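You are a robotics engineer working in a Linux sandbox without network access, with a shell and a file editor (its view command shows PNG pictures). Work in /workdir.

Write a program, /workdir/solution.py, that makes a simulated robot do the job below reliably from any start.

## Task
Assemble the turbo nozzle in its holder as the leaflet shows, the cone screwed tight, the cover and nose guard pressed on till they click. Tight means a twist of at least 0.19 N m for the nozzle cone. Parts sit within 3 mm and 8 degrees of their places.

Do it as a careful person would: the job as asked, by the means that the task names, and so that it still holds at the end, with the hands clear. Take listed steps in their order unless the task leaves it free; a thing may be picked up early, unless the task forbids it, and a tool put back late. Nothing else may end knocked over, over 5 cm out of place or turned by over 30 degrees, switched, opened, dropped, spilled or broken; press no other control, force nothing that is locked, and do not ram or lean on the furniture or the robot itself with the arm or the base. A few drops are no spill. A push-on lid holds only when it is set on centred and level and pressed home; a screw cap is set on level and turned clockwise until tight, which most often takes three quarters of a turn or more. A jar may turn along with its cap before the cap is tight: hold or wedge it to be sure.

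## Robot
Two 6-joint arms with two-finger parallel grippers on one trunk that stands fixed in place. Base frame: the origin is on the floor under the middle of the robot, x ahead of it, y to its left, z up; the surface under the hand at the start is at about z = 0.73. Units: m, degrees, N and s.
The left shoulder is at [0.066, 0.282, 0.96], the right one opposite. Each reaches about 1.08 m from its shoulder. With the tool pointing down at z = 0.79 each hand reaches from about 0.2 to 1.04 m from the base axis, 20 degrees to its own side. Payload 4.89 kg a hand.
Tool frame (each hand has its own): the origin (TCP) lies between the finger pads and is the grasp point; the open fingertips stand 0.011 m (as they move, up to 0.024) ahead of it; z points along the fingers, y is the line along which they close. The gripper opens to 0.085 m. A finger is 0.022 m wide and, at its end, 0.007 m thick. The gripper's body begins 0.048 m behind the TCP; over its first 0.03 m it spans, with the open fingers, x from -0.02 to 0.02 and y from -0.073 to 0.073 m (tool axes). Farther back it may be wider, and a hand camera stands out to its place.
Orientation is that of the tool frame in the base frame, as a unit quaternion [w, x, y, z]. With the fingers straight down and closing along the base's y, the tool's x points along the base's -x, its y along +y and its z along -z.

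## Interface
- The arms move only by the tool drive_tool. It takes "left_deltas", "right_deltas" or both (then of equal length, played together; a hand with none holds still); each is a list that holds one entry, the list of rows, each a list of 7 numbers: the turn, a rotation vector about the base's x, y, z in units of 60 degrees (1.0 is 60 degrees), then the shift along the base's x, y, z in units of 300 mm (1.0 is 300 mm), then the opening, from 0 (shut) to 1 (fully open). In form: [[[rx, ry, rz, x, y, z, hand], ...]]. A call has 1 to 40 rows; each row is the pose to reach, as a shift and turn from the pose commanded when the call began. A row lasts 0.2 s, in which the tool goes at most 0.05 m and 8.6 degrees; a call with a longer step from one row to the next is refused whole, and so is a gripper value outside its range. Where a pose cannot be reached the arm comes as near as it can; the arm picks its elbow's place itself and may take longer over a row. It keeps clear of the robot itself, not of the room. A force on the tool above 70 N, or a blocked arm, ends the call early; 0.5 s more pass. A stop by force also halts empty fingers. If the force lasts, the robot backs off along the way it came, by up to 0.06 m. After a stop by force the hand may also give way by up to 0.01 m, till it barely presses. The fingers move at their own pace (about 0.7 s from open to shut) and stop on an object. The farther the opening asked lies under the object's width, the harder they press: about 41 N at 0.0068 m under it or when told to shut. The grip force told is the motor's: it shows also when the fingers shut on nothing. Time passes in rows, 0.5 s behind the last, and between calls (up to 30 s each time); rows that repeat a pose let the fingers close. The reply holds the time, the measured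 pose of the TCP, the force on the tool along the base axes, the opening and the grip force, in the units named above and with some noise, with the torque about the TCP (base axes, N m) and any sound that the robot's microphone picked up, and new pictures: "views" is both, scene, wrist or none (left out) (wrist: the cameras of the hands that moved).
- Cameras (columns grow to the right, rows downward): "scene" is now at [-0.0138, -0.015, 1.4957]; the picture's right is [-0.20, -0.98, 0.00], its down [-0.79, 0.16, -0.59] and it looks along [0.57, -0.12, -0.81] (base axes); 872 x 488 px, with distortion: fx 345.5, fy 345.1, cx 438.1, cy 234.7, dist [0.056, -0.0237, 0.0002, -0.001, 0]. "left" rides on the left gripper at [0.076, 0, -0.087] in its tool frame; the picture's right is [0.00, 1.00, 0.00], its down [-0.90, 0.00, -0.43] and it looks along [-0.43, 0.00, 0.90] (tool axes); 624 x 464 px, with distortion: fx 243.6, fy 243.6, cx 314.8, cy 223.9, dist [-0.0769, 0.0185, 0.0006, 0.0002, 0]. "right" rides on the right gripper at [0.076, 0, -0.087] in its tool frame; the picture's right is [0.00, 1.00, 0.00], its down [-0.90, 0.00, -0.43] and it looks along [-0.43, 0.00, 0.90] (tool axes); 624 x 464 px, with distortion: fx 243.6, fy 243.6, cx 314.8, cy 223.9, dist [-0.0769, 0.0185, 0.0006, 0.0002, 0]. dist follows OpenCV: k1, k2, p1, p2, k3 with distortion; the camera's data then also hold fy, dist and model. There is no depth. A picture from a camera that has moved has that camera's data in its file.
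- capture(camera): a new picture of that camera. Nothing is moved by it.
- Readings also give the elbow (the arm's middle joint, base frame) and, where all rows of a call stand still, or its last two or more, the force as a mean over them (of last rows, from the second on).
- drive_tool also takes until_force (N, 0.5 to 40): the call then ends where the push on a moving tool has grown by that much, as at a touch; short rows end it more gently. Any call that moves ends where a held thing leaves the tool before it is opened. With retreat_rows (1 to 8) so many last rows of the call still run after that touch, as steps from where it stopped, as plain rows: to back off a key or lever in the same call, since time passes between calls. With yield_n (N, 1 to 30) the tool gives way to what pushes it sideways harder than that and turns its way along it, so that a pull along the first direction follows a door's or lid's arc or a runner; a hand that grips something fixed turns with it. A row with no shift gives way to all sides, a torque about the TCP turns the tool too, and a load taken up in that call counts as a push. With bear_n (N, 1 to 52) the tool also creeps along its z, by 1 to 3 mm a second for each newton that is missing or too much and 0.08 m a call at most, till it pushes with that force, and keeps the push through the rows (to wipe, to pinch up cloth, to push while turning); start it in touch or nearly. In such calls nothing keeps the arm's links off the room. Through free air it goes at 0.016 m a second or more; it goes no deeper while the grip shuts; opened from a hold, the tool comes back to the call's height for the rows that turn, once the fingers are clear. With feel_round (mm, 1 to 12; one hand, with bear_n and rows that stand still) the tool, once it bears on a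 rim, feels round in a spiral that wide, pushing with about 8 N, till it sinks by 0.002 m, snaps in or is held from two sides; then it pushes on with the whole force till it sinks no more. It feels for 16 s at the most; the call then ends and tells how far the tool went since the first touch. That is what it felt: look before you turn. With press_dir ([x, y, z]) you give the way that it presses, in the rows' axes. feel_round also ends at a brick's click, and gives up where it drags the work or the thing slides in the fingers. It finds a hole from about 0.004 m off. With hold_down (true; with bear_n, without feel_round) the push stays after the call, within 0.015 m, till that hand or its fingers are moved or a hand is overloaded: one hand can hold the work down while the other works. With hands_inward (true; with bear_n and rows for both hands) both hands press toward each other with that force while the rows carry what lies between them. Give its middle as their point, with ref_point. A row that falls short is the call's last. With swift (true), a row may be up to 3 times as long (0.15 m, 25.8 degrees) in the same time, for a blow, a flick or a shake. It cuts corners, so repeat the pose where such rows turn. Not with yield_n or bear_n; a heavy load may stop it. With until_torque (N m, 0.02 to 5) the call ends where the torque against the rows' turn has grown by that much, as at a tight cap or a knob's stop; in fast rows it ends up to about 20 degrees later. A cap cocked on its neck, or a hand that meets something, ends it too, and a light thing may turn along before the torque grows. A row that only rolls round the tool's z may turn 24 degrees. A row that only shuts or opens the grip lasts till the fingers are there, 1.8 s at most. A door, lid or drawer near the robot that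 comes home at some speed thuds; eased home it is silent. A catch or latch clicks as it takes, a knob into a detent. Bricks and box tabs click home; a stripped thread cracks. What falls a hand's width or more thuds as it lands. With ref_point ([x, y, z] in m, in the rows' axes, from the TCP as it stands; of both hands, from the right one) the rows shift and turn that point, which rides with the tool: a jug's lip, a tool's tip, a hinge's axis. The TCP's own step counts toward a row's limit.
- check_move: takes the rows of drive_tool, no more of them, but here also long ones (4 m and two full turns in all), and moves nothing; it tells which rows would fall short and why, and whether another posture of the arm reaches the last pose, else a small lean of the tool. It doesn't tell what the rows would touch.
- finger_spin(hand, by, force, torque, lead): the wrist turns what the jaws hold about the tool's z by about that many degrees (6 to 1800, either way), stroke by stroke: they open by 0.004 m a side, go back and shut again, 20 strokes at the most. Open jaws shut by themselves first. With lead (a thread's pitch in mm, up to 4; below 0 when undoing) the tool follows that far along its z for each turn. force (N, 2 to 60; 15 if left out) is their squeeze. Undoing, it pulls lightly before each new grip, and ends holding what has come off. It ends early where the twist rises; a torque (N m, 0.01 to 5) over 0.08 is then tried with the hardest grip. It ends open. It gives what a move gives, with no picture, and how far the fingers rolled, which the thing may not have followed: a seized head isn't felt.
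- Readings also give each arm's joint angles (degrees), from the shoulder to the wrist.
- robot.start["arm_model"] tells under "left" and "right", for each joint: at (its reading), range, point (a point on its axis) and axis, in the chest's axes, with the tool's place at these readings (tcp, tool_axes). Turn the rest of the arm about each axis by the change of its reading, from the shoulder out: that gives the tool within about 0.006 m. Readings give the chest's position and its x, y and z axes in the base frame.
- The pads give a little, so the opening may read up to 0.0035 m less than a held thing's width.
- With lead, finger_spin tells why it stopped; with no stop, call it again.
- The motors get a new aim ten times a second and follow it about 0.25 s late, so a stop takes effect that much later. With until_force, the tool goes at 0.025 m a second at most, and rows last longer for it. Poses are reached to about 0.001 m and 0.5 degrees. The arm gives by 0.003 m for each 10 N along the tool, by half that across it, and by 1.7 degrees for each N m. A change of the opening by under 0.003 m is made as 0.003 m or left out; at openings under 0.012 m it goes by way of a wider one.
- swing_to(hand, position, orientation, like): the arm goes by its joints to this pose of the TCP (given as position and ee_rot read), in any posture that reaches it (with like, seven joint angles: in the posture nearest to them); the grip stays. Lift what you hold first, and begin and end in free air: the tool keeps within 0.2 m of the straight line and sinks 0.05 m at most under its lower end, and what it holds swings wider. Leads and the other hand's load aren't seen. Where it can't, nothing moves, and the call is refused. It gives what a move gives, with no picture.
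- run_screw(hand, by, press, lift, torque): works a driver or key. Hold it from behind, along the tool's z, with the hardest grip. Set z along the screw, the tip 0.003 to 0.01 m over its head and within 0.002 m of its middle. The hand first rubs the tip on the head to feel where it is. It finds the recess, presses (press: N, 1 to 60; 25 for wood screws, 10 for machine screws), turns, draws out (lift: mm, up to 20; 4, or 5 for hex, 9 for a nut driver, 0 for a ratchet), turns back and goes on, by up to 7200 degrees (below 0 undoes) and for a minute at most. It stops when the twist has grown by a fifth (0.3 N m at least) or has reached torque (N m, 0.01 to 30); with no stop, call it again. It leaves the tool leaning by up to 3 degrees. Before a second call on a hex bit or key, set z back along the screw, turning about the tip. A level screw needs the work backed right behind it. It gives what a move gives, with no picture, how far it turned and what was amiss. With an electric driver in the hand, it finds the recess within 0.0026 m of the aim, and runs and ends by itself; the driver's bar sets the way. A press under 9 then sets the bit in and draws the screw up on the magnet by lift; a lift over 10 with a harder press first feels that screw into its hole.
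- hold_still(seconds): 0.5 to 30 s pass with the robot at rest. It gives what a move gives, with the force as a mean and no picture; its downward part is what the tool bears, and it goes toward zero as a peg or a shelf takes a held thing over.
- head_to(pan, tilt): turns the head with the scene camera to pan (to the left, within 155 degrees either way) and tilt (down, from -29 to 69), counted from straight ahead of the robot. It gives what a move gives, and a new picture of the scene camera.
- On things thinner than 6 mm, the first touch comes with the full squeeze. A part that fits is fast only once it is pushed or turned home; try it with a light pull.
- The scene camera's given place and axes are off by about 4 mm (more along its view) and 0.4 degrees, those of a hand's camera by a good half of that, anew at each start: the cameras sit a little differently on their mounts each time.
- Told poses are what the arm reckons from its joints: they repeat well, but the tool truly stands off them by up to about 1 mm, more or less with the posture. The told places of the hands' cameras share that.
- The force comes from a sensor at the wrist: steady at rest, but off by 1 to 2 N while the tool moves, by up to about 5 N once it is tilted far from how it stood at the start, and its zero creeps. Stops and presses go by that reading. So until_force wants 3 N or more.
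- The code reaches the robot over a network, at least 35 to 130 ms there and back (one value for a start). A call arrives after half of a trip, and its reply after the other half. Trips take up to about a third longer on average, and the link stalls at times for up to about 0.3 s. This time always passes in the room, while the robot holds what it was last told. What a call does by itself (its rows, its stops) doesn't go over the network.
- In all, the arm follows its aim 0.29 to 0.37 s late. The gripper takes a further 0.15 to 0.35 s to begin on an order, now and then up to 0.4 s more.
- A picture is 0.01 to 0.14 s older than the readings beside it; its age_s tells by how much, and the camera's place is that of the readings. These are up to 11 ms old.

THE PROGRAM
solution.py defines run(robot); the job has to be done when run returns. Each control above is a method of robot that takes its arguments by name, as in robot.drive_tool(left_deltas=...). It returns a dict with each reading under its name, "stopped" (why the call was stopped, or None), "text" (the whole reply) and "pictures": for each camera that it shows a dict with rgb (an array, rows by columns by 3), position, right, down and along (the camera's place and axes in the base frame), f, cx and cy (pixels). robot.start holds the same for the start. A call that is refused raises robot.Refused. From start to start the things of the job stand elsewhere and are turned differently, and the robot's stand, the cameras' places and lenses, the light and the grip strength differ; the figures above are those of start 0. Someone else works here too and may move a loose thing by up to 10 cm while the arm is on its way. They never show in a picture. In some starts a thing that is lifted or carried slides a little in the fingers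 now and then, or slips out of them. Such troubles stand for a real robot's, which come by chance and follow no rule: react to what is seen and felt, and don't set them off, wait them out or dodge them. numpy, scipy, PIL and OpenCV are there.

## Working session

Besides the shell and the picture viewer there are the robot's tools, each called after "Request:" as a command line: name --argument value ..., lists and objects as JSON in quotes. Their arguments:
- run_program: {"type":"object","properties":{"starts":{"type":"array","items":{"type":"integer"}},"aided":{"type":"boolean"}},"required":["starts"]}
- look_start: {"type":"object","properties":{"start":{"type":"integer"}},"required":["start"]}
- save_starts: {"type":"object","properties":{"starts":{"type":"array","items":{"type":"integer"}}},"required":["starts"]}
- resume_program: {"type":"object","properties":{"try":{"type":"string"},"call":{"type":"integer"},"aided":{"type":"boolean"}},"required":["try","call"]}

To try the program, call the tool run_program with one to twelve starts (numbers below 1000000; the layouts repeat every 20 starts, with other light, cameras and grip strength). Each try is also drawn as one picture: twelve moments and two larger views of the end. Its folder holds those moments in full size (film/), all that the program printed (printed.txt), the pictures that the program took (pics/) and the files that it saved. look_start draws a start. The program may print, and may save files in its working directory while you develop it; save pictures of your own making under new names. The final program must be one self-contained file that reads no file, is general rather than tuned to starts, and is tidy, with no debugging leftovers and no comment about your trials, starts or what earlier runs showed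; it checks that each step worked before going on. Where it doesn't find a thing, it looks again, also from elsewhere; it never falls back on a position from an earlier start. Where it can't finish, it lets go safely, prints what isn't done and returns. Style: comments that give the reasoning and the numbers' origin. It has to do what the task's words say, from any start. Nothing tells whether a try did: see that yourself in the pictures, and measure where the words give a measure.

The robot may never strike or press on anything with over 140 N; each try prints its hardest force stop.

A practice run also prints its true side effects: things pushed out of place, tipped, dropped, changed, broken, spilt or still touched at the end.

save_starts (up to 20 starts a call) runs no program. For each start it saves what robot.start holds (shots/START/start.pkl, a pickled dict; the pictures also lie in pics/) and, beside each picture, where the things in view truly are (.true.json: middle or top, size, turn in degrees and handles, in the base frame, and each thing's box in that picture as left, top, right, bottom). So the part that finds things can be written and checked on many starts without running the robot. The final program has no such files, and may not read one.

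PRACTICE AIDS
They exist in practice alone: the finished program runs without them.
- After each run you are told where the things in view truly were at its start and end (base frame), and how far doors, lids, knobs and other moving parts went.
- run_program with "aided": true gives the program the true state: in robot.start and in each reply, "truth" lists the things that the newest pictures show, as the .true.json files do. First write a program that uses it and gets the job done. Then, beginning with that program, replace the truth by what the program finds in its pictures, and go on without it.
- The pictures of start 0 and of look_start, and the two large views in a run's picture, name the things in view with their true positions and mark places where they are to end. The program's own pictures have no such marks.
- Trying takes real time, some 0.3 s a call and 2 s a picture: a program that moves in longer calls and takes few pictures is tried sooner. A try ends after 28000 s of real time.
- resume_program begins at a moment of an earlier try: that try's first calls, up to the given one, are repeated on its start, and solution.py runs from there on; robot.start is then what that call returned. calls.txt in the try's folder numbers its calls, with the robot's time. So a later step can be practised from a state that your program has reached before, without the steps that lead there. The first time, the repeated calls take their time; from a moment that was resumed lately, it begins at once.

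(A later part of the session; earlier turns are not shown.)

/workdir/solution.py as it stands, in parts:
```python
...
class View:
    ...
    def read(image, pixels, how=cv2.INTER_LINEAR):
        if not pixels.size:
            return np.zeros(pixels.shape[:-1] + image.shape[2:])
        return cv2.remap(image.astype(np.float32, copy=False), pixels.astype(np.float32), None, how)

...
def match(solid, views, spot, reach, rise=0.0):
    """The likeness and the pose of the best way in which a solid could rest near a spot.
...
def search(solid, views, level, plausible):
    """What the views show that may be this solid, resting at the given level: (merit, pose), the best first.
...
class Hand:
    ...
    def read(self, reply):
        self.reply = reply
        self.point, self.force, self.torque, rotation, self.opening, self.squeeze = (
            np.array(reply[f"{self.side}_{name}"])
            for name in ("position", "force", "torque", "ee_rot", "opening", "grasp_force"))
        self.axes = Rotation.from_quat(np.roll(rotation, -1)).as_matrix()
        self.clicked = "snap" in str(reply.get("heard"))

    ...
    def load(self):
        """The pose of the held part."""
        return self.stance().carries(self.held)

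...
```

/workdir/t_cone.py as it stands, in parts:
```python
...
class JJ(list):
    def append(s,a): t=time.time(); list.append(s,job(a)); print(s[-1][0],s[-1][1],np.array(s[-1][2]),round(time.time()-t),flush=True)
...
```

```bash
cd /workdir && cat > t_ev.py <<'E'
import pickle,glob,numpy as np,sys,re,os
np.set_printoptions(precision=0,suppress=True,linewidth=200)
for f in sorted(glob.glob('runs/0[2-9]*/log.pkl')):
    d0=os.path.dirname(f)
    if int(d0[5:8])<int(sys.argv[1]): continue
    src=open(d0+'/solution.py').read()
    if 'chaos' in src.lower() or '_CH' in src: tag='CH'
    else: tag=''
    notes=open(d0+'/notes.txt').read().split('\n')
    ev=[(int(re.match(r'\[(\d+)\]',l).group(1)),l) for l in notes if 'slipped out' in l and l.startswith('[')]
    sl=[l.split('slid ')[1].split(' T(')[0] for l in notes if '] slid' in l and float(re.search(r'slid \D+([\d.]+)',l).group(1))>1.9]
    if not ev and not sl: continue
    print(d0[5:],tag,len(src),sl)
    if not ev: continue
    log=pickle.load(open(f,'rb'))
    for i,l in ev:
        n,k,d=log[i]
        h='left' if 'left_deltas' in k else 'right'
        if h+'_deltas' not in k: continue
        part=l.split('MISHAP ')[1].split(':')[0]
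        j=max(int(re.match(r'\[(\d+)\]',x).group(1)) for x in notes if '] shut' in x and int(re.match(r'\[(\d+)\]',x).group(1))<i)
        p0=np.array(log[j][2][h+'_position']); p=np.array(d[h+'_position'])
        after=[t for m in range(i+1,min(i+12,len(log))) for t in log[m][2].get('truth',[]) if t['name']==part]
        print('    ',i,part,'calls',i-j,'dt %.1f'%(d['time_s']-log[j][2]['time_s']),'moved',(p-p0)*1e3,'op',log[j][2][h+'_opening'],'rolled',(np.array(after[-1]['centre'])-p)[:2]*1e3 if after else None, after[-1]['tilt'] if after else '')
    del log
E
cat chaos.py | head -30; python3 t_ev.py 30
```

```text
# ---- development only: lets go of parts on purpose, to exercise the recoveries ----
_rng=[None]; _plan=[]; _phase=['']
_drive=Hand.drive
def _chaos_drive(self,path,look,stops):
    for p in _plan:
        if self.part and self.part.name==p[0] and _phase[0]==p[1] and (len(path)>8 or p[1]=='hover'):
            _plan.remove(p)
            k=int(len(path)*p[2]); note('FORCED',p,k,len(path))
            if k: _drive(self,path[:k],False,stops)
            self.asked=self.opening+.008
            _drive(self,path[k:k+4] or path[-1:],False,{})
            _drive(self,[self.aim]*3,False,{})
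    return _drive(self,path,look,stops)
Hand.drive=_chaos_drive
_lower=Job.lower_onto_nozzle
def _chaos_lower(self,yaw):
    h=self.hand
    for p in _plan:
        if h.part.name==p[0] and p[1] in('far','near','beside'):
            _plan.remove(p); b=self.bench; r=_rng[0]
            if p[1]=='far':
                for t in range(200):
                    spot=b.spot(r.uniform(.05,b.leaflet-.03),r.uniform(-.15,.15))
                    st=self.placing(spot+UP*.01,bearing(spot-h.shoulder),-25)
                    if b.room(h,st.shifted(UP*.02),.04,b.clutter(but=h.part))>.012 and b.room(h,st,.04,b.clutter(but=h.part))>0: break
            elif p[1]=='near':
                st=self.placing(b.nozzle+heading(r.uniform(0,360))*(h.part.radius+r.uniform(.024,.035))+UP*.04,yaw,0)
                while b.room(h,st,h.opening+.008,b.clutter(but=h.part),h.part.cloud(h.held),landing=True)<.002: st=st.shifted(UP*.005)
            else:
                st=self.placing(b.nozzle+heading(r.uniform(0,360))*r.uniform(.003,.009)+UP*(h.part.entry+.006),yaw,0)
030_start22  69152 ['ceramic seat 14.5 0.19 0 0.016']
     191 nozzle cover it slipped out of the fingers calls 1 dt 1.8 moved [ -0.   0. 110.] op 0.0195 rolled None 
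030_start23  69152 ['ceramic seat 14 0.16 0 0.016']
031_start40  69303 ['gauze filter 2 0.54 0.47 0.014']
031_start41  69303 ['ceramic seat 6 0.13 0.09 0.016']
031_start46  69303 ['nozzle cover 3 0.59 0.54 0.02']
031_start47  69303 ['ceramic seat 6 0.09 0.07 0.016']
031_start49  69303 ['nozzle cone 5 0.13 0.08 0.0416']
     111 nozzle cone it slipped out of the fingers calls 3 dt 6.9 moved [-64.  18.  50.] op 0.0421 rolled None 
031_start50  69303 ['ceramic seat 6 0.15 0.15 0.0161']
     141 nozzle cone it slipped out of the fingers calls 1 dt 1.9 moved [ -0.  -0. 101.] op 0.0416 rolled None 
031_start51  69303 []
     62 swirl insert it slipped out of the fingers calls 1 dt 1.3 moved [ 0.  0. 60.] op 0.0258 rolled None 
032_start49 CH 72370 []
     80 rotor calls 4 dt 7.2 moved [168.  53.  40.] op 0.0159 rolled [ 86. -53.] 90
     159 ceramic seat calls 4 dt 6.5 moved [125.  40.  40.] op 0.0159 rolled [ 0. -8.] 90
     227 nozzle cone calls 1 dt 1.6 moved [ 0. -1. 41.] op 0.0421 rolled [ 12. -25.] 102
032_start52 CH 72370 []
     51 gauze filter calls 4 dt 7.6 moved [-108. -181.   45.] op 0.0141 rolled [ 1. -2.] 48
032_start53 CH 72370 ['gauze filter 2 0.45 0.34 0.0141']
     49 gauze filter calls 4 dt 6.9 moved [ -58. -170.   40.] op 0.0141 rolled [ 55. -12.] 90
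     101 swirl insert calls 4 dt 7.0 moved [193.  93.  40.] op 0.026 rolled [107. -64.] 90
     235 nozzle cone calls 5 dt 10.2 moved [233. 168.  15.] op 0.042 rolled [27. 13.] 0
     343 nose guard calls 4 dt 6.7 moved [ 98. -31. 112.] op 0.03 rolled [ 84. 102.] 0
032_start54 CH 72370 ['gauze filter 2 0.47 0.42 0.0137', 'ceramic seat 6 0.16 0.12 0.016']
     83 rotor calls 4 dt 5.9 moved [ 58. 139.  41.] op 0.016 rolled [21.  0.] 90
     168 nozzle cone calls 1 dt 1.6 moved [-1. -1. 62.] op 0.0421 rolled [-14. -24.] 102
     205 nozzle cone calls 4 dt 9.5 moved [148.  22.  40.] op 0.0417 rolled [11.  7.] 8
     339 nozzle cover calls 4 dt 6.3 moved [105.  -8. 102.] op 0.016 rolled [6. 4.] 0
     380 nose guard calls 4 dt 7.0 moved [111. 188. 113.] op 0.0296 rolled [-2.  2.] 21
032_start55 CH 72370 ['gauze filter 2 0.47 0.38 0.0141']
     67 swirl insert calls 5 dt 7.3 moved [-109.  -89.   71.] op 0.026 rolled [ 0. -1.] 0
     86 rotor calls 4 dt 6.3 moved [ 68. -94.  40.] op 0.016 rolled [37.  0.] 90
     153 ceramic seat calls 4 dt 6.4 moved [-96. -71.  41.] op 0.016 rolled [ 20. -32.] 0
     217 nozzle cone calls 1 dt 2.2 moved [ -0.  -0. 115.] op 0.0416 rolled [-0.  2.] 0
032_start56 CH 72370 []
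     50 gauze filter calls 4 dt 6.3 moved [ 96. -16.  63.] op 0.014 rolled [-0.  0.] 0
     70 swirl insert calls 5 dt 10.0 moved [  82. -271.   12.] op 0.026 rolled [28.  3.] 0
     124 ceramic seat calls 5 dt 10.2 moved [ 85. 267.  11.] op 0.016 rolled [21. -6.] 90
     260 nozzle cover calls 5 dt 9.1 moved [173. 144.  12.] op 0.0156 rolled [24. -8.] 0
033_start49 CH 73179 []
     81 rotor calls 4 dt 6.5 moved [168.  53.  40.] op 0.0159 rolled [ -2. -60.] 90
     149 ceramic seat calls 4 dt 7.3 moved [221.  56.  41.] op 0.0159 rolled [ 56. -53.] 180
     305 nozzle cover calls 4 dt 6.7 moved [ 73. -82. 120.] op 0.0165 rolled [ 0. -0.] 0
033_start52 CH 73179 ['gauze filter 2 0.42 0.35 0.0136']
     51 gauze filter calls 4 dt 7.3 moved [-108. -181.   44.] op 0.0141 rolled [  6. -12.] 53
     123 swirl insert calls 5 dt 8.3 moved [-14.  34.  12.] op 0.0255 rolled [32.  2.] 0
     177 ceramic seat calls 5 dt 10.8 moved [267.  -7.  10.] op 0.0161 rolled [30. 17.] 180
033_start57 CH 73179 []
     74 swirl insert calls 4 dt 5.8 moved [ 83. -36.  51.] op 0.0261 rolled [154.  -4.] 90
     143 ceramic seat calls 3 dt 4.8 moved [105. 187. 113.] op 0.0159 rolled [   47. -2191.] 90
033_start58 CH 73179 []
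     65 swirl insert calls 4 dt 6.1 moved [ -21. -158.   52.] op 0.026 rolled [-159. -461.] 180
033_start59 CH 73179 []
     49 gauze filter calls 4 dt 6.1 moved [104. -26.  40.] op 0.0139 rolled [-34.  13.] 90
     133 ceramic seat calls 3 dt 5.4 moved [ 93. 172. 112.] op 0.016 rolled [1. 0.] 0
     151 nozzle cone calls 1 dt 1.8 moved [-0.  0. 41.] op 0.0422 rolled [-25.   9.] 102
     256 nozzle cover calls 5 dt 10.4 moved [224.  49.  12.] op 0.0163 rolled [23. 14.] 0
033_start60 CH 73179 []
     50 gauze filter calls 5 dt 7.8 moved [192. -32.  63.] op 0.014 rolled [-1.  0.] 0
     77 swirl insert calls 4 dt 6.9 moved [140.  93.  52.] op 0.0259 rolled [-109.   13.] 25
     267 nose guard calls 4 dt 8.4 moved [238. -77.  40.] op 0.0301 rolled [102. -24.] 180
033_start61 CH 73179 ['gauze filter 2 0.46 0.43 0.014']
     97 ceramic seat calls 3 dt 5.1 moved [ 61. 162. 112.] op 0.016 rolled [-16. -43.] 0
033_start62 CH 73179 ['gauze filter 2 0.52 0.47 0.0135']
     49 gauze filter calls 4 dt 5.9 moved [71. 64. 40.] op 0.014 rolled [-21. -54.] 90
     134 ceramic seat calls 5 dt 8.2 moved [  96. -157.   11.] op 0.016 rolled [30. 19.] 180
     252 nozzle cover calls 1 dt 2.0 moved [ -0.   0. 129.] op 0.0195 rolled [ -7. -52.] 102
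     311 nose guard calls 4 dt 6.8 moved [ 95. 148. 113.] op 0.03 rolled [-108.  -15.] 22
036_start63  73353 ['nozzle cone 5 0.48 0.22 0.0417']
036_start64  73353 ['gauze filter 2.5 0.48 0.38 0.014']
036_start65  73353 ['ceramic seat 6 0.13 0.11 0.0161']
036_start66  73353 ['ceramic seat 6 0.15 0.12 0.0161']
037_start57 CH 75513 []
     50 gauze filter calls 4 dt 7.4 moved [37. 62. 40.] op 0.0139 rolled [-60.  17.] 0
     67 gauze filter calls 2 dt 4.5 moved [ 83. -20.  70.] op 0.0139 rolled [-46.   5.] 90
     135 swirl insert calls 2 dt 2.7 moved [-0.  0. 60.] op 0.0261 rolled [2. 3.] 0
     309 nose guard calls 2 dt 4.8 moved [ -1.   0. 119.] op 0.0299 rolled [-2.  0.] 0
037_start60 CH 75513 ['ceramic seat 6 0.17 0.17 0.016']
     69 swirl insert calls 4 dt 11.6 moved [214.  96.  39.] op 0.0259 rolled [-39.  64.] 90
     236 nozzle cover calls 4 dt 10.8 moved [ 99. -54.  39.] op 0.0157 rolled [ 0. -4.] 8
     299 nose guard calls 4 dt 12.5 moved [202. -99. 131.] op 0.0301 rolled [-1.  1.] 0
037_start61 CH 75513 ['ceramic seat 6 0.16 0.13 0.016']
     107 ceramic seat calls 4 dt 11.1 moved [ 61. 126.  43.] op 0.016 rolled [  1. -86.] 180
     240 nozzle cover calls 4 dt 10.4 moved [110.   1. 121.] op 0.0152 rolled [ 0. -0.] 0
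     276 nose guard calls 4 dt 16.2 moved [135. 206.  58.] op 0.03 rolled [ 1. -1.] 0
037_start67 CH 75513 ['gauze filter 2.5 0.39 0.3 0.0136', 'nozzle cone 2 0.43 0.35 0.0416']
     51 gauze filter calls 3 dt 5.9 moved [ 91. -67.  70.] op 0.0136 rolled [-41.  36.] 90
     137 ceramic seat calls 2 dt 3.4 moved [  0.  -1. 103.] op 0.016 rolled [0. 0.] 0
     296 nose guard calls 2 dt 3.4 moved [  0.  -0. 105.] op 0.0296 rolled [-0. -1.] 0
037_start68 CH 75513 []
     84 rotor calls 4 dt 11.9 moved [ -75. -196.   60.] op 0.016 rolled [134. -70.] 90
     139 ceramic seat calls 4 dt 9.0 moved [ 50. 105.  40.] op 0.016 rolled [  7. -10.] 180
     260 nozzle cover calls 4 dt 10.2 moved [  40. -112.  121.] op 0.0196 rolled [1. 0.] 0
037_start69 CH 75513 []
     47 gauze filter calls 4 dt 8.5 moved [  39. -108.   40.] op 0.0141 rolled [-0.  1.] 0
     148 nozzle cone calls 2 dt 4.0 moved [ -0.   0. 105.] op 0.0416 rolled [0. 0.] 0
     276 nose guard calls 4 dt 11.5 moved [152.  50. 113.] op 0.0294 rolled [-5. 96.] 0
038_start70 CH 76392 []
     147 nozzle cone calls 5 dt 14.2 moved [110.  -1. 114.] op 0.0416 rolled [ 0. -0.] 0
     290 nose guard calls 4 dt 9.6 moved [110.  -3. 131.] op 0.0295 rolled [-0.  1.] 180
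038_start71 CH 76392 []
     80 rotor calls 2 dt 3.6 moved [-0. -0. 90.] op 0.0159 rolled [ -7. -19.] 90
     133 ceramic seat calls 3 dt 7.7 moved [ 69.   7. 112.] op 0.0159 rolled [1. 0.] 0
038_start72 CH 76392 []
     143 nozzle cone calls 1 dt 2.2 moved [ 0.  0. 53.] op 0.042 rolled [1. 1.] 0
     232 nozzle cover calls 4 dt 9.8 moved [108.  -8. 120.] op 0.0199 rolled [ 1. -1.] 0
     269 nose guard calls 3 dt 9.4 moved [-146.  159.   40.] op 0.0301 rolled [ 4. 73.] 180
     322 nose guard calls 4 dt 13.1 moved [150. -32.  40.] op 0.0301 rolled [10.  4.] 8
039_start72 CH 76597 ['ceramic seat 6 0.12 0.12 0.0161']
     82 rotor calls 2 dt 2.9 moved [ 0. -0. 72.] op 0.0161 rolled [ 6. 24.] 90
     154 ceramic seat calls 4 dt 8.8 moved [138. -18.  40.] op 0.0161 rolled [-43.  42.] 0
     220 nozzle cone calls 4 dt 11.4 moved [113.  -2.  94.] op 0.0416 rolled [-2. -4.] 0
     305 nozzle cover calls 4 dt 10.6 moved [111.  -6. 102.] op 0.0199 rolled [ 0. -4.] 0
039_start73 CH 76597 []
     49 gauze filter calls 4 dt 9.8 moved [-113. -135.   40.] op 0.0141 rolled [-48.  48.] 90
     118 rotor calls 4 dt 9.4 moved [  76. -104.   62.] op 0.016 rolled [-119.  -50.] 0
     169 ceramic seat calls 4 dt 8.3 moved [   5. -138.   41.] op 0.016 rolled [ 5. 14.] 22
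039_start74 CH 76597 ['ceramic seat 6 0.1 0.08 0.016']
     75 swirl insert calls 4 dt 9.6 moved [-75. -87.  40.] op 0.026 rolled [104. -38.] 0
     112 rotor calls 4 dt 8.9 moved [ 38. 102.  41.] op 0.016 rolled [ 37. -16.] 90
     184 ceramic seat calls 4 dt 10.5 moved [-128.  150.   40.] op 0.016 rolled [-49.  -0.] 0
     331 nose guard calls 4 dt 12.7 moved [126.  73.  57.] op 0.0296 rolled [-0.  1.] 0
039_start75 CH 76597 []
     49 gauze filter calls 3 dt 6.8 moved [119.  98.  70.] op 0.0141 rolled [-71.  68.] 90
     119 rotor calls 4 dt 8.2 moved [  2. -86.  40.] op 0.016 rolled [-55.   3.] 90
     188 ceramic seat calls 4 dt 9.3 moved [-99. -93.  41.] op 0.016 rolled [40.  2.] 180
     238 nozzle cone calls 2 dt 4.8 moved [ -1.  -0. 119.] op 0.0422 rolled [ 0. -0.] 0
039_start76 CH 76597 []
     50 gauze filter calls 4 dt 9.7 moved [128. -16.  40.] op 0.014 rolled [14.  1.] 0
     85 swirl insert calls 3 dt 8.7 moved [ -31. -170.   40.] op 0.026 rolled [-8.  1.] 0
     152 ceramic seat calls 4 dt 9.8 moved [  9. 132.  40.] op 0.016 rolled [0. 0.] 0
039_start77 CH 76597 ['gauze filter 2 0.45 0.36 0.0139']
     63 swirl insert calls 2 dt 3.2 moved [ 0. -0. 78.] op 0.0261 rolled [  0. -21.] 90
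     132 ceramic seat calls 4 dt 14.3 moved [130. 206.  40.] op 0.0159 rolled [20.  3.] 90
     232 nozzle cone calls 2 dt 4.7 moved [  0.   0. 120.] op 0.0415 rolled [ 0. -1.] 0
040_start73 CH 77013 []
     49 gauze filter calls 4 dt 9.8 moved [-112. -136.   40.] op 0.0141 rolled [-50.  52.] 90
     123 rotor calls 4 dt 9.6 moved [  76. -103.   62.] op 0.016 rolled [-72. -71.] 90
     176 ceramic seat calls 4 dt 8.6 moved [   5. -138.   40.] op 0.016 rolled [ 7. -7.] 130
040_start76 CH 77013 []
     50 gauze filter calls 4 dt 9.7 moved [128. -17.  40.] op 0.014 rolled [12.  0.] 0
     86 swirl insert calls 4 dt 10.3 moved [ -31. -171.   40.] op 0.0256 rolled [ 1. 56.] 180
     172 ceramic seat calls 4 dt 8.1 moved [-1. 75. 56.] op 0.016 rolled [2. 0.] 0
     232 nozzle cone calls 4 dt 11.9 moved [107.  -5.  95.] op 0.042 rolled [3. 3.] 0
040_start78 CH 77013 ['ceramic seat 6 0.11 0.08 0.0161']
     81 rotor calls 4 dt 11.8 moved [169.  86.  40.] op 0.0161 rolled [ 36. -33.] 90
     241 nozzle cone calls 4 dt 14.8 moved [114.  49.  95.] op 0.0416 rolled [-2. -4.] 0
     323 nozzle cover calls 4 dt 12.9 moved [146.  34.  40.] op 0.0196 rolled [36. 39.] 102
     399 nose guard calls 4 dt 11.2 moved [-10. 168. 112.] op 0.0301 rolled [-1. -1.] 15
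040_start79 CH 77013 ['ceramic seat 4 0.14 0.06 0.016']
     46 gauze filter calls 1 dt 2.4 moved [-0.  0. 69.] op 0.0137 rolled [ 27. -18.] 0
     69 gauze filter calls 3 dt 5.7 moved [94.  0. 70.] op 0.0141 rolled [-91.  23.] 180
     137 ceramic seat calls 4 dt 12.7 moved [ 82. 210.  55.] op 0.016 rolled [-1. -1.] 0
     269 nozzle cover calls 2 dt 3.9 moved [ -0.   0. 105.] op 0.0155 rolled [-0.  1.] 0
     315 nose guard calls 4 dt 12.9 moved [-136.  -98.   60.] op 0.03 rolled [-78.  -2.] 180
040_start80 CH 77013 ['ceramic seat 6 0.12 0.1 0.0161', 'nozzle cone 3.5 0.46 0.29 0.0416']
     49 gauze filter calls 4 dt 11.2 moved [198. -33.  44.] op 0.014 rolled [-8.  2.] 0
     66 swirl insert calls 2 dt 3.5 moved [ 0. -0. 79.] op 0.026 rolled [ 2. -0.] 0
     99 rotor calls 1 dt 2.8 moved [-0. -1. 89.] op 0.0161 rolled [-136.   -3.] 90
     167 nozzle cone calls 1 dt 2.0 moved [-0. -0. 40.] op 0.0421 rolled [ -3. -12.] 102
     187 nozzle cone calls 3 dt 7.8 moved [-38.  65.  40.] op 0.0416 rolled [ -4. -44.] 102
     222 nozzle cone calls 1 dt 2.8 moved [ 0.  0. 78.] op 0.0416 rolled [ 0. -0.] 0
     332 nose guard calls 4 dt 12.7 moved [ 159. -109.   41.] op 0.0299 rolled [-46. -11.] 180
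040_start81 CH 77013 ['ceramic seat 5 0.11 0.1 0.016']
     84 rotor calls 4 dt 10.7 moved [76. 62. 41.] op 0.016 rolled [53.  7.] 90
     150 ceramic seat calls 4 dt 12.1 moved [ 39. 198.  46.] op 0.016 rolled [ 3. -0.] 0
     205 nozzle cone calls 4 dt 11.6 moved [112.   6.  96.] op 0.0421 rolled [105.  59.] 102
041_start78  75960 ['ceramic seat 6 0.13 0.07 0.0161']
041_start82  75960 ['ceramic seat 6 0.17 0.1 0.0161']
041_start83  75960 ['ceramic seat 6 0.15 0.15 0.016']
041_start84  75960 []
     130 nozzle cone calls 1 dt 3.7 moved [  0.   0. 120.] op 0.0421 rolled [  69. -129.] 102
041_start85  75960 []
     191 nozzle cover calls 3 dt 12.2 moved [-177.  261.   25.] op 0.0231 rolled [66. 12.] 102
     207 nozzle cover calls 1 dt 2.5 moved [-0.  1. 22.] op 0.0144 rolled [36. 37.] 102
041_start87  75960 ['ceramic seat 6 0.12 0.12 0.016', 'nozzle cone 2 0.45 0.3 0.0416']
     220 nozzle cover calls 1 dt 3.1 moved [ -0.   0. 117.] op 0.0196 rolled [ 1. -0.] 0
041_start89  75960 ['gauze filter 2 0.49 0.45 0.0141']
041_start90  75960 ['gauze filter 2 0.43 0.37 0.0139']
041_start91  75960 ['ceramic seat 6 0.07 0 0.016']
041_start92  75960 ['ceramic seat 5.5 0.09 0.08 0.016']
042_start100  76455 ['gauze filter 2 0.47 0.37 0.014', 'ceramic seat 6 0.08 0.08 0.016']
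042_start105  76455 []
     78 rotor calls 1 dt 1.9 moved [ 0. -0. 69.] op 0.0161 rolled [-24.  19.] 90
042_start94  76455 ['ceramic seat 6 0.14 0.13 0.0161']
042_start95  76455 ['gauze filter 2.5 0.43 0.36 0.014']
042_start96  76455 ['ceramic seat 6 0.16 0.14 0.0161']
042_start98  76455 []
     125 nozzle cone calls 1 dt 1.7 moved [-0.  1. 27.] op 0.038 rolled [-5. 12.] 102
     145 nozzle cone calls 1 dt 1.4 moved [-0. -0. 24.] op 0.038 rolled [ 0. 14.] 102
     167 nozzle cone calls 1 dt 1.7 moved [-1. -0. 27.] op 0.038 rolled [-6. 13.] 102
     186 nozzle cone calls 1 dt 1.5 moved [ 0.  0. 23.] op 0.0377 rolled [-1. 14.] 102
     208 nozzle cone calls 1 dt 1.6 moved [-1. -0. 29.] op 0.038 rolled [-3. 13.] 102
     228 nozzle cone calls 1 dt 1.6 moved [-1. -0. 29.] op 0.0377 rolled [-6. 13.] 102
042_start99  76455 ['gauze filter 2 0.44 0.36 0.0136', 'ceramic seat 6 0.08 0 0.016']
043_start58  77115 ['ceramic seat 5.5 0.14 0.11 0.016']
043_start78  77115 ['ceramic seat 6 0.12 0 0.0161']
045_start125  78436 ['gauze filter 2 0.43 0.36 0.0136']
     222 nozzle cover calls 1 dt 3.3 moved [ -0.  -0. 120.] op 0.018 rolled [ 31. 154.] 101
     243 nozzle cover calls 4 dt 10.6 moved [ -29. -152.   40.] op 0.0244 rolled [-27.  77.] 102
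     323 nozzle cover calls 32 dt 50.9 moved [113. -44.  49.] op 0.018 rolled [-1. -1.] 0
```

```bash
cd /workdir && grep -n hold_still runs/044_start125/calls.txt; sed -n 236,262p runs/044_start125/calls.txt | tr '\n' ';'; python3 - <<'E'
import json,cv2,numpy as np
ims=[]
for n in (233,247,265,272,277,282,283,285,302,303,309,313):
    im=cv2.imread(f'runs/044_start125/pics/{n}_right.png'); j=json.load(open(f'runs/044_start125/pics/{n}_right.json'))
    im=cv2.resize(im,(416,309)); cv2.putText(im,f"{n} {np.round(j['position'],2)}",(5,18),0,.5,(0,255,255),1); ims.append(im)
print(j.keys())
cv2.imwrite('o.png',np.vstack([np.hstack(ims[i:i+4]) for i in (0,4,8)]))
E
```

```text
228:228 740.9 s hold_still
262:262 847.6 s hold_still
283:283 954.7 s hold_still
304:304 1059.5 s hold_still
325:325 1164.6 s hold_still
346:346 1268.0 s hold_still
367:367 1371.6 s hold_still
388:388 1473.9 s hold_still
236 777.9 s drive_tool;237 783.4 s drive_tool;238 788.3 s drive_tool;239 793.4 s drive_tool;240 796.3 s drive_tool;241 799.8 s drive_tool;242 801.1 s drive_tool;243 803.4 s drive_tool;244 805.4 s drive_tool;245 807.9 s drive_tool;246 810.0 s drive_tool;247 813.4 s drive_tool;248 815.1 s drive_tool;249 818.0 s drive_tool;250 819.1 s drive_tool;251 820.8 s drive_tool;252 822.1 s drive_tool;253 825.4 s drive_tool;254 826.9 s drive_tool;255 831.9 s drive_tool;256 834.3 s drive_tool;257 836.5 s drive_tool;258 837.8 s drive_tool;259 839.1 s drive_tool;260 842.9 s drive_tool;261 845.0 s drive_tool;262 847.6 s hold_still;dict_keys(['position', 'right', 'down', 'along', 'f', 'cx', 'cy', 'fy', 'dist', 'model', 'age_s'])
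```

View /workdir/o.png

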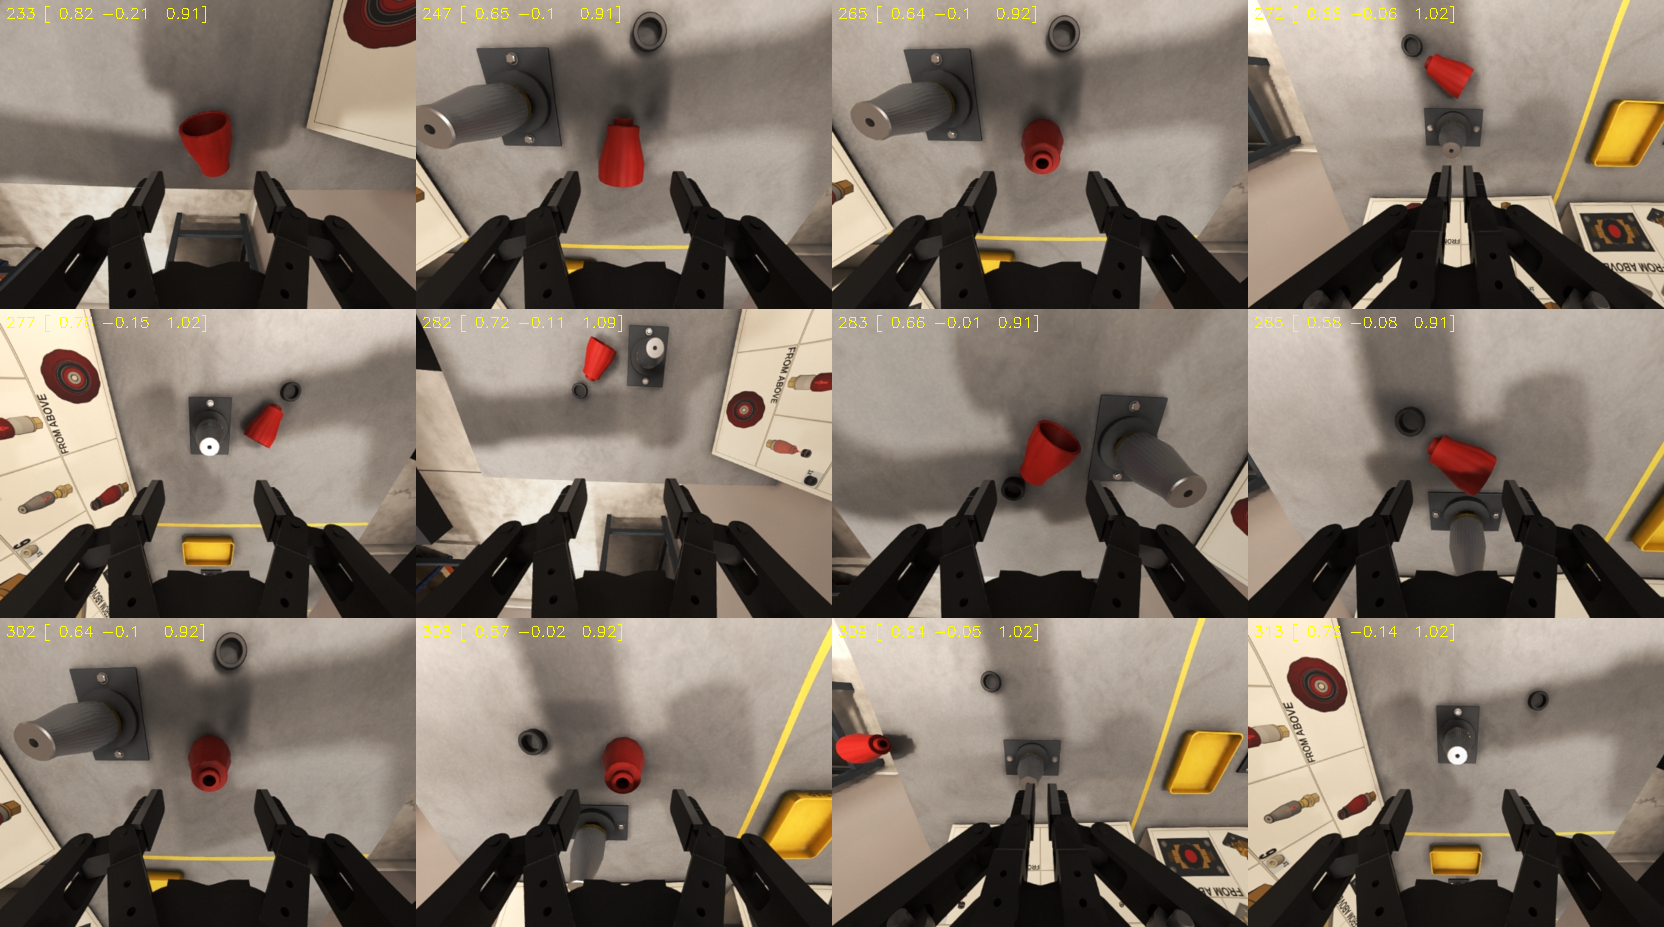

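Request:
run_program --starts '[140,141,142,143,144,145,146,147,148,149,150,151]' --aided true

```text
start 140: the program ran to its end; ended at 676 s after 240 calls; force stops 0; side effects: none; picture: runs/046_start140/film.png
truly, at the start (base frame, m): gauze filter middle [0.414, -0.038, 0.742], turned -161.0 degrees; swirl insert middle [0.383, -0.12, 0.741], turned 163.0 degrees; rotor middle [0.672, 0.041, 0.748], turned -49.0 degrees; ceramic seat middle [0.731, -0.209, 0.734], turned 115.0 degrees; nozzle cone middle [0.526, -0.151, 0.749], turned -177.0 degrees; nozzle cover middle [0.634, -0.228, 0.752], turned 144.0 degrees; nose guard middle [0.403, 0.029, 0.736], turned -118.0 degrees; yellow tray middle [0.605, 0.26, 0.741], turned -90.0 degrees; nozzle inlet body middle [0.605, -0.07, 0.751], turned -90.0 degrees; leaflet middle [0.873, -0.112, 0.863], turned -89.0 degrees; leaflet middle [0.879, 0.42, 0.863], turned -90.0 degrees
truly, at the end (base frame, m): rotor middle [0.605, -0.07, 0.799], turned -52.0 degrees; ceramic seat middle [0.605, -0.07, 0.815], turned 113.0 degrees; nozzle cone middle [0.605, -0.07, 0.793], turned -111.0 degrees; nozzle cover middle [0.605, -0.07, 0.804], turned -87.0 degrees; nose guard middle [0.605, -0.07, 0.836], turned -118.0 degrees; new piston middle [0.545, 0.535, 0.752], turned -90.0 degrees; rusty piston middle [0.705, 0.605, 0.752], turned -90.0 degrees
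The nozzle is assembled.

start 141: the program ran to its end; ended at 803 s after 263 calls; force stops 0; side effects: none; picture: runs/046_start141/film.png
truly, at the start (base frame, m): gauze filter middle [0.585, 0.086, 0.742], turned -64.0 degrees; swirl insert middle [0.753, 0.158, 0.741], turned 135.0 degrees; rotor middle [0.603, -0.105, 0.748], turned 156.0 degrees; ceramic seat middle [0.594, -0.182, 0.734], turned -34.0 degrees; nozzle cone middle [0.658, 0.115, 0.749], turned 49.0 degrees; nozzle cover middle [0.663, -0.243, 0.752], turned 179.0 degrees; nose guard middle [0.528, -0.176, 0.736], turned 102.0 degrees; yellow tray middle [0.655, 0.31, 0.741], turned -90.0 degrees; nozzle inlet body middle [0.655, -0.02, 0.751], turned -90.0 degrees; leaflet middle [0.929, -0.02, 0.863], turned -90.0 degrees; light switch rocker middle [1.034, 0.25, 1.193], turned to 7.0 degrees (shut -7.0, open 7.0)
truly, at the end (base frame, m): swirl insert middle [0.655, -0.02, 0.775], turned 133.0 degrees; rotor middle [0.655, -0.02, 0.799], turned 153.0 degrees; ceramic seat middle [0.655, -0.02, 0.815], turned -37.0 degrees; nozzle cone middle [0.655, -0.02, 0.793], turned -98.0 degrees; nozzle cover middle [0.655, -0.02, 0.804], turned 91.0 degrees; nose guard middle [0.655, -0.02, 0.836], turned 102.0 degrees; new piston middle [0.595, 0.585, 0.752], turned -90.0 degrees
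truly, parts that move: light switch rocker turns from -7 (shut) to 7 (open) degrees: 7 at the start, 7 to 7 on the way, 7 at the end
The nozzle is assembled.

start 142: the program ran to its end; ended at 704 s after 244 calls; force stops 0; side effects: none; picture: runs/046_start142/film.png
truly, at the start (base frame, m): gauze filter middle [0.571, -0.115, 0.742], turned 155.0 degrees; swirl insert middle [0.552, 0.055, 0.741], turned 172.0 degrees; rotor middle [0.776, -0.078, 0.748], turned -66.0 degrees; ceramic seat middle [0.652, 0.083, 0.734], turned 21.0 degrees; nozzle cone middle [0.697, 0.199, 0.749], turned -54.0 degrees; nozzle cover middle [0.751, 0.041, 0.752], turned 122.0 degrees; nose guard middle [0.559, -0.164, 0.736], turned -130.0 degrees; yellow tray middle [0.655, 0.31, 0.741], turned -90.0 degrees; nozzle inlet body middle [0.655, -0.02, 0.751], turned -90.0 degrees; leaflet middle [0.909, -0.03, 0.863], turned -90.0 degrees
truly, at the end (base frame, m): nozzle cone middle [0.655, -0.02, 0.793], turned -29.0 degrees; nozzle cover middle [0.655, -0.02, 0.804], turned -118.0 degrees; nose guard middle [0.655, -0.02, 0.836], turned -129.0 degrees; new piston middle [0.595, 0.585, 0.752], turned -90.0 degrees
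The nozzle is assembled.

start 143: the program ran to its end; ended at 682 s after 238 calls; force stops 0; side effects: none; picture: runs/046_start143/film.png
truly, at the start (base frame, m): gauze filter middle [0.516, -0.2, 0.742], turned 157.0 degrees; swirl insert middle [0.643, -0.057, 0.741], turned 97.0 degrees; rotor middle [0.633, -0.142, 0.748], turned 40.0 degrees; ceramic seat middle [0.688, 0.015, 0.734], turned -58.0 degrees; nozzle cone middle [0.561, -0.128, 0.749], turned 33.0 degrees; nozzle cover middle [0.599, -0.245, 0.752], turned 87.0 degrees; nose guard middle [0.788, -0.028, 0.736], turned 72.0 degrees; yellow tray middle [0.705, 0.21, 0.741], turned -90.0 degrees; nozzle inlet body middle [0.705, -0.12, 0.751], turned -90.0 degrees
truly, at the end (base frame, m): swirl insert middle [0.705, -0.12, 0.775], turned 95.0 degrees; rotor middle [0.705, -0.12, 0.799], turned 37.0 degrees; ceramic seat middle [0.705, -0.12, 0.815], turned -61.0 degrees; nozzle cone middle [0.705, -0.12, 0.793], turned -1.0 degrees; nozzle cover middle [0.705, -0.12, 0.804], turned -92.0 degrees; nose guard middle [0.705, -0.12, 0.836], turned 73.0 degrees; new piston middle [0.645, 0.485, 0.752], turned -90.0 degrees
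The nozzle is assembled.

start 144: the program ran to its end; ended at 743 s after 257 calls; force stops 0; side effects: none; picture: runs/046_start144/film.png
truly, at the start (base frame, m): gauze filter middle [0.564, 0.078, 0.742], turned 29.0 degrees; swirl insert middle [0.65, -0.055, 0.741], turned 82.0 degrees; rotor middle [0.655, 0.135, 0.748], turned -106.0 degrees; ceramic seat middle [0.607, 0.127, 0.734], turned 169.0 degrees; nozzle cone middle [0.806, 0.11, 0.749], turned -114.0 degrees; nozzle cover middle [0.665, -0.176, 0.752], turned 127.0 degrees; nose guard middle [0.749, -0.06, 0.736], turned 172.0 degrees; yellow tray middle [0.705, 0.36, 0.741], turned -90.0 degrees; nozzle inlet body middle [0.705, 0.03, 0.751], turned -90.0 degrees; leaflet middle [0.97, 0.06, 0.863], turned -89.0 degrees
truly, at the end (base frame, m): nozzle cone middle [0.705, 0.03, 0.793], turned 4.0 degrees; nozzle cover middle [0.705, 0.03, 0.804], turned 90.0 degrees; nose guard middle [0.705, 0.03, 0.836], turned 176.0 degrees; new piston middle [0.645, 0.635, 0.752], turned -90.0 degrees
The nozzle is assembled.

start 145: the program ran to its end; ended at 948 s after 307 calls; force stops 0; side effects: none; picture: runs/046_start145/film.png
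truly, at the start (base frame, m): gauze filter middle [0.655, -0.058, 0.742], turned 125.0 degrees; swirl insert middle [0.858, 0.141, 0.741], turned 38.0 degrees; rotor middle [0.587, 0.002, 0.748], turned 7.0 degrees; ceramic seat middle [0.794, 0.121, 0.734], turned -178.0 degrees; nozzle cone middle [0.831, -0.142, 0.749], turned -110.0 degrees; nozzle cover middle [0.821, -0.283, 0.752], turned -76.0 degrees; nose guard middle [0.624, -0.133, 0.736], turned 69.0 degrees; yellow tray middle [0.755, 0.26, 0.741], turned -90.0 degrees; nozzle inlet body middle [0.755, -0.07, 0.751], turned -90.0 degrees
truly, at the end (base frame, m): swirl insert middle [0.755, -0.07, 0.775], turned 32.0 degrees; rotor middle [0.755, -0.07, 0.799], turned 5.0 degrees; ceramic seat middle [0.755, -0.07, 0.815], turned 180.0 degrees; nozzle cone middle [0.755, -0.07, 0.793], turned -127.0 degrees; nozzle cover middle [0.755, -0.07, 0.804], turned 99.0 degrees; nose guard middle [0.755, -0.07, 0.836], turned 71.0 degrees; new piston middle [0.695, 0.535, 0.752], turned -90.0 degrees
truly, parts that move: light switch rocker turns from -7 (shut) to 7 (open) degrees: 7 at the start, 7 to 7 on the way, 7 at the end
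gauze filter: it slipped out of the fingers; trying again.
The nozzle is assembled.

start 146: the program ran to its end; ended at 698 s after 239 calls; force stops 0; side effects: none; picture: runs/046_start146/film.png
truly, at the start (base frame, m): gauze filter middle [0.691, 0.113, 0.742], turned -71.0 degrees; swirl insert middle [0.666, -0.065, 0.741], turned 57.0 degrees; rotor middle [0.505, -0.305, 0.748], turned 64.0 degrees; ceramic seat middle [0.364, -0.098, 0.734], turned -67.0 degrees; nozzle cone middle [0.428, 0.065, 0.749], turned -122.0 degrees; nozzle cover middle [0.616, -0.27, 0.752], turned -48.0 degrees; nose guard middle [0.506, -0.148, 0.736], turned 31.0 degrees; yellow tray middle [0.605, 0.21, 0.741], turned -90.0 degrees; nozzle inlet body middle [0.605, -0.12, 0.751], turned -90.0 degrees; new piston middle [0.545, 0.485, 0.752], turned -90.0 degrees
truly, at the end (base frame, m): swirl insert middle [0.605, -0.12, 0.775], turned 55.0 degrees; rotor middle [0.605, -0.12, 0.799], turned 62.0 degrees; nozzle cone middle [0.605, -0.12, 0.793], turned -145.0 degrees; nozzle cover middle [0.605, -0.12, 0.804], turned 118.0 degrees; nose guard middle [0.605, -0.12, 0.836], turned 37.0 degrees; new piston middle [0.545, 0.485, 0.752], turned -90.0 degrees; rusty piston middle [0.705, 0.555, 0.752], turned -90.0 degrees
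The nozzle is assembled.

start 147: the program ran to its end; ended at 884 s after 287 calls; force stops 0; side effects: none; picture: runs/046_start147/film.png
truly, at the start (base frame, m): gauze filter middle [0.637, 0.067, 0.742], turned 172.0 degrees; swirl insert middle [0.841, 0.019, 0.741], turned -86.0 degrees; rotor middle [0.756, 0.209, 0.748], turned 153.0 degrees; ceramic seat middle [0.675, -0.005, 0.734], turned -41.0 degrees; nozzle cone middle [0.724, -0.14, 0.749], turned -28.0 degrees; nozzle cover middle [0.793, 0.086, 0.752], turned -37.0 degrees; nose guard middle [0.857, -0.033, 0.736], turned 80.0 degrees; yellow tray middle [0.755, 0.31, 0.741], turned -90.0 degrees; nozzle inlet body middle [0.755, -0.02, 0.751], turned -90.0 degrees; new piston middle [0.695, 0.585, 0.752], turned -90.0 degrees
truly, at the end (base frame, m): nozzle cone middle [0.755, -0.02, 0.793], turned -53.0 degrees; nozzle cover middle [0.755, -0.02, 0.804], turned -112.0 degrees; nose guard middle [0.755, -0.02, 0.836], turned 81.0 degrees; new piston middle [0.695, 0.585, 0.752], turned -90.0 degrees
The nozzle is assembled.

start 148: the program ran to its end; ended at 762 s after 250 calls; force stops 0; side effects: none; picture: runs/046_start148/film.png
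truly, at the start (base frame, m): gauze filter middle [0.749, 0.066, 0.742], turned 138.0 degrees; swirl insert middle [0.833, -0.079, 0.741], turned 154.0 degrees; rotor middle [0.803, 0.146, 0.748], turned 110.0 degrees; ceramic seat middle [0.707, -0.187, 0.734], turned -5.0 degrees; nozzle cone middle [0.658, -0.143, 0.749], turned -95.0 degrees; nozzle cover middle [0.506, -0.017, 0.752], turned 78.0 degrees; nose guard middle [0.597, -0.002, 0.736], turned -89.0 degrees; leaflet middle [0.911, -0.239, 0.863], turned -136.0 degrees; nozzle inlet body middle [0.732, -0.053, 0.751], turned -135.0 degrees
truly, at the end (base frame, m): swirl insert middle [0.732, -0.053, 0.775], turned 151.0 degrees; rotor middle [0.732, -0.053, 0.799], turned 108.0 degrees; ceramic seat middle [0.732, -0.053, 0.815], turned -7.0 degrees; nozzle cone middle [0.732, -0.053, 0.793], turned -63.0 degrees; nozzle cover middle [0.732, -0.053, 0.804], turned 115.0 degrees; nose guard middle [0.732, -0.053, 0.836], turned -89.0 degrees
The nozzle is assembled.

start 149: the program ran to its end; ended at 1204 s after 416 calls; force stops 0; side effects: pressed on grey bench with the arm or base; picture: runs/046_start149/film.png
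truly, at the start (base frame, m): gauze filter middle [0.803, 0.131, 0.742], turned -116.0 degrees; swirl insert middle [0.722, -0.065, 0.741], turned 35.0 degrees; rotor middle [0.631, -0.073, 0.748], turned -65.0 degrees; ceramic seat middle [0.577, -0.076, 0.734], turned -14.0 degrees; nozzle cone middle [0.887, 0.072, 0.749], turned 131.0 degrees; nozzle cover middle [0.714, -0.151, 0.752], turned -40.0 degrees; nose guard middle [0.654, -0.028, 0.736], turned -136.0 degrees; nozzle inlet body middle [0.803, 0.018, 0.751], turned -135.0 degrees; leaflet middle [1.012, -0.137, 0.863], turned -138.0 degrees
truly, at the end (base frame, m): nozzle cone middle [0.803, 0.018, 0.793], turned -45.0 degrees; nozzle cover middle [0.803, 0.018, 0.804], turned -19.0 degrees; nose guard middle [0.803, 0.018, 0.836], turned -136.0 degrees
ceramic seat: it does not go down onto its place; trying again.
nozzle cone: it slipped out of the fingers; trying again.
nozzle cover: it slipped out of the fingers; trying again.
The nozzle is assembled.

start 150: the program ran to its end; ended at 742 s after 256 calls; force stops 0; side effects: none; picture: runs/046_start150/film.png
truly, at the start (base frame, m): gauze filter middle [0.614, -0.101, 0.742], turned -134.0 degrees; swirl insert middle [0.847, -0.131, 0.741], turned 155.0 degrees; rotor middle [0.619, -0.152, 0.748], turned -90.0 degrees; ceramic seat middle [0.769, -0.098, 0.734], turned 59.0 degrees; nozzle cone middle [0.684, 0.073, 0.749], turned 62.0 degrees; nozzle cover middle [0.705, -0.218, 0.752], turned -78.0 degrees; nose guard middle [0.837, -0.303, 0.736], turned -147.0 degrees; nozzle inlet body middle [0.705, -0.07, 0.751], turned -90.0 degrees; yellow tray middle [0.705, 0.26, 0.741], turned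 -90.0 degrees
truly, at the end (base frame, m): gauze filter middle [0.705, -0.07, 0.764], turned -136.0 degrees; swirl insert middle [0.705, -0.07, 0.775], turned 153.0 degrees; rotor middle [0.705, -0.069, 0.799], turned -93.0 degrees; ceramic seat middle [0.705, -0.07, 0.815], turned 56.0 degrees; nozzle cone middle [0.705, -0.07, 0.793], turned -105.0 degrees; nozzle cover middle [0.705, -0.07, 0.804], turned 93.0 degrees; nose guard middle [0.705, -0.07, 0.836], turned -144.0 degrees; new piston middle [0.645, 0.535, 0.752], turned -90.0 degrees
The nozzle is assembled.

start 151: the program ran to its end; ended at 790 s after 274 calls; force stops 0; side effects: none; picture: runs/046_start151/film.png
truly, at the start (base frame, m): gauze filter middle [0.483, -0.055, 0.742], turned -84.0 degrees; swirl insert middle [0.698, 0.03, 0.741], turned 154.0 degrees; rotor middle [0.707, 0.175, 0.748], turned 65.0 degrees; ceramic seat middle [0.535, 0.023, 0.734], turned 155.0 degrees; nozzle cone middle [0.578, 0.197, 0.749], turned -176.0 degrees; nozzle cover middle [0.612, -0.2, 0.752], turned 20.0 degrees; nose guard middle [0.714, -0.167, 0.736], turned -45.0 degrees; yellow tray middle [0.605, 0.36, 0.741], turned -90.0 degrees; light switch rocker middle [0.984, 0.3, 1.193], turned to 7.0 degrees (shut -7.0, open 7.0); leaflet middle [0.879, 0.52, 0.863], turned -90.0 degrees; nozzle inlet body middle [0.605, 0.03, 0.751], turned -90.0 degrees; leaflet middle [0.865, 0.038, 0.863], turned -91.0 degrees; new piston middle [0.545, 0.635, 0.752], turned -90.0 degrees
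truly, at the end (base frame, m): swirl insert middle [0.605, 0.03, 0.775], turned 143.0 degrees; rotor middle [0.606, 0.03, 0.799], turned 62.0 degrees; nozzle cone middle [0.605, 0.03, 0.793], turned 12.0 degrees; nozzle cover middle [0.605, 0.03, 0.804], turned -142.0 degrees; nose guard middle [0.605, 0.03, 0.836], turned -45.0 degrees; new piston middle [0.545, 0.635, 0.752], turned -90.0 degrees; yellow tray middle [0.605, 0.36, 0.741], turned -90.0 degrees
truly, parts that move: light switch rocker turns from -7 (shut) to 7 (open) degrees: 7 at the start, 7 to 7 on the way, 7 at the end
nozzle cone: it slipped out of the fingers; trying again.
The nozzle is assembled.
```

```bash
cd /workdir && python3 sm.py 046 | cut -c1-170 | head -90; grep -n "MISHAP\|turning\|touch" runs/046_start149/notes.txt | cut -c1-150
```

```text
== runs/046_start140 [235]
== runs/046_start141 [258]
   [42] seen gauze filter 0 [571.5   70.67 741.91] tilt 0 0 dz -0.2 T(640 163 742 t0 y-64)
== runs/046_start142 [239]
== runs/046_start143 [233]
== runs/046_start144 [252]
   [224] seen nose guard 0.29 [748.73 -59.85 736.99] tilt 0 0 dz 0.3 T(793 15 736 t0 y176)
== runs/046_start145 [302]
   [45] MISHAP gauze filter: it slipped out of the fingers []
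   [80] slid gauze filter 2 0.41 0.36 0.0137 T(755 -69 806 t179 y-124) off[-0.  0.  0.] dt179
   [89] seen swirl insert 0.01 [862.2  155.55 742.66] tilt 90 11 dz 0.1 T(860 215 741 t0 y35)
== runs/046_start146 [234]
== runs/046_start147 [282]
   [49] slid gauze filter 2.5 0.43 0.33 0.0139 T(755 -20 805 t1 y172) off[-0. -0.  1.] dt1
   [58] seen swirl insert 0 [860.14  17.07 744.06] tilt 90 131 dz 0.4 T(891 20 741 t0 y-89)
== runs/046_start148 [245]
== runs/046_start149 [411]
   [102] bears 2.6 [0.9 0.  0. ] [0.23 0.04] [-0.2  0.1  1.9]
   [106] bears 2.8 [0.  0.9 0. ] [-0.07  0.04] [0.4 0.4 1.7]
   [110] bears 2.8 [-0.9  0.   0. ] [-0.07  0.04] [0.3 0.1 1.4]
   [114] bears 2.6 [-0.  -0.9  0. ] [0.23 0.34] [0.3 0.3 1.9]
   [118] bears 2.8 [1.8 0.  0. ] [-0.67 -0.56] [0.3 0.4 1.4]
   [122] bears 2.8 [1.27 1.27 0.  ] [ 0.16 -0.14] [0.2 0.2 1.7]
   [129] bears 2.7 [0.  1.8 0. ] [ 0.03 -0.06] [-0.1 -0.2  1.4]
   [134] bears 2.6 [-1.27  1.27  0.  ] [-0.1   0.26] [0.4 0.  0.9]
   [138] bears 2.8 [-1.8  0.   0. ] [0.33 0.24] [0.2 0.3 1.1]
   [142] bears 3.2 [-1.27 -1.27  0.  ] [-0.4  -0.29] [0.3 1.  1.6]
   [149] bears 2.6 [-0.  -1.8  0. ] [0.03 0.14] [0.2 0.9 1.2]
   [153] bears 2.6 [ 1.27 -1.27  0.  ] [-0.14 -0.59] [0.  1.  1.8]
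   [154] MISHAP ceramic seat: it does not go down onto its place []
   [219] MISHAP nozzle cone: it slipped out of the fingers []
   [230] seen nozzle cone 0.08 [740.43  51.02 750.29] tilt 102 -117 dz -0.2 T(693 104 764 t0 y-154)
   [232] seen nozzle cone 0.08 [740.49  50.64 750.26] tilt 102 -118 dz -0.2 T(693 104 764 t0 y-154)
   [235] seen nozzle cone 0.09 [ 726.83 -135.55  748.28] tilt 102 119 dz -1.8 T(693 104 764 t0 y-154)
   [335] MISHAP nozzle cover: it slipped out of the fingers []
== runs/046_start150 [251]
== runs/046_start151 [269]
   [49] slid gauze filter 3 0.5 0.38 0.0137 T(605 30 804 t0 y-81) off[-0. -0.  2.] dt0
   [114] MISHAP nozzle cone: it slipped out of the fingers []
43:[154] MISHAP ceramic seat: it does not go down onto its place []
44:[160] touch [728.57  99.41 756.6 ] -30 0 2.6 [-0.1  0.5  1. ]
58:[187] turning (-49, -40, 62)
60:[209] touch [720.73  94.87 752.31] -150 62 13.79 [-0.8  0.2 -3.1]
63:[219] MISHAP nozzle cone: it slipped out of the fingers []
99:[298] turning None
101:[306] touch [728.58 119.23 766.48] 90 0 29.32 [ 0.2 -0.2  1.3]
103:[311] turning (0, -20, 58)
105:[324] touch [742.78 124.   761.71] 60 58 -1.408 [-1.1  0.3  4.4]
107:[329] turning (59, -40, 62)
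109:[335] MISHAP nozzle cover: it slipped out of the fingers []
115:[347] turning (66, -40, 62)
117:[359] touch [733.03 107.1  751.91] 60 62 -1.311 [-0.1  0.2  3.8]
```

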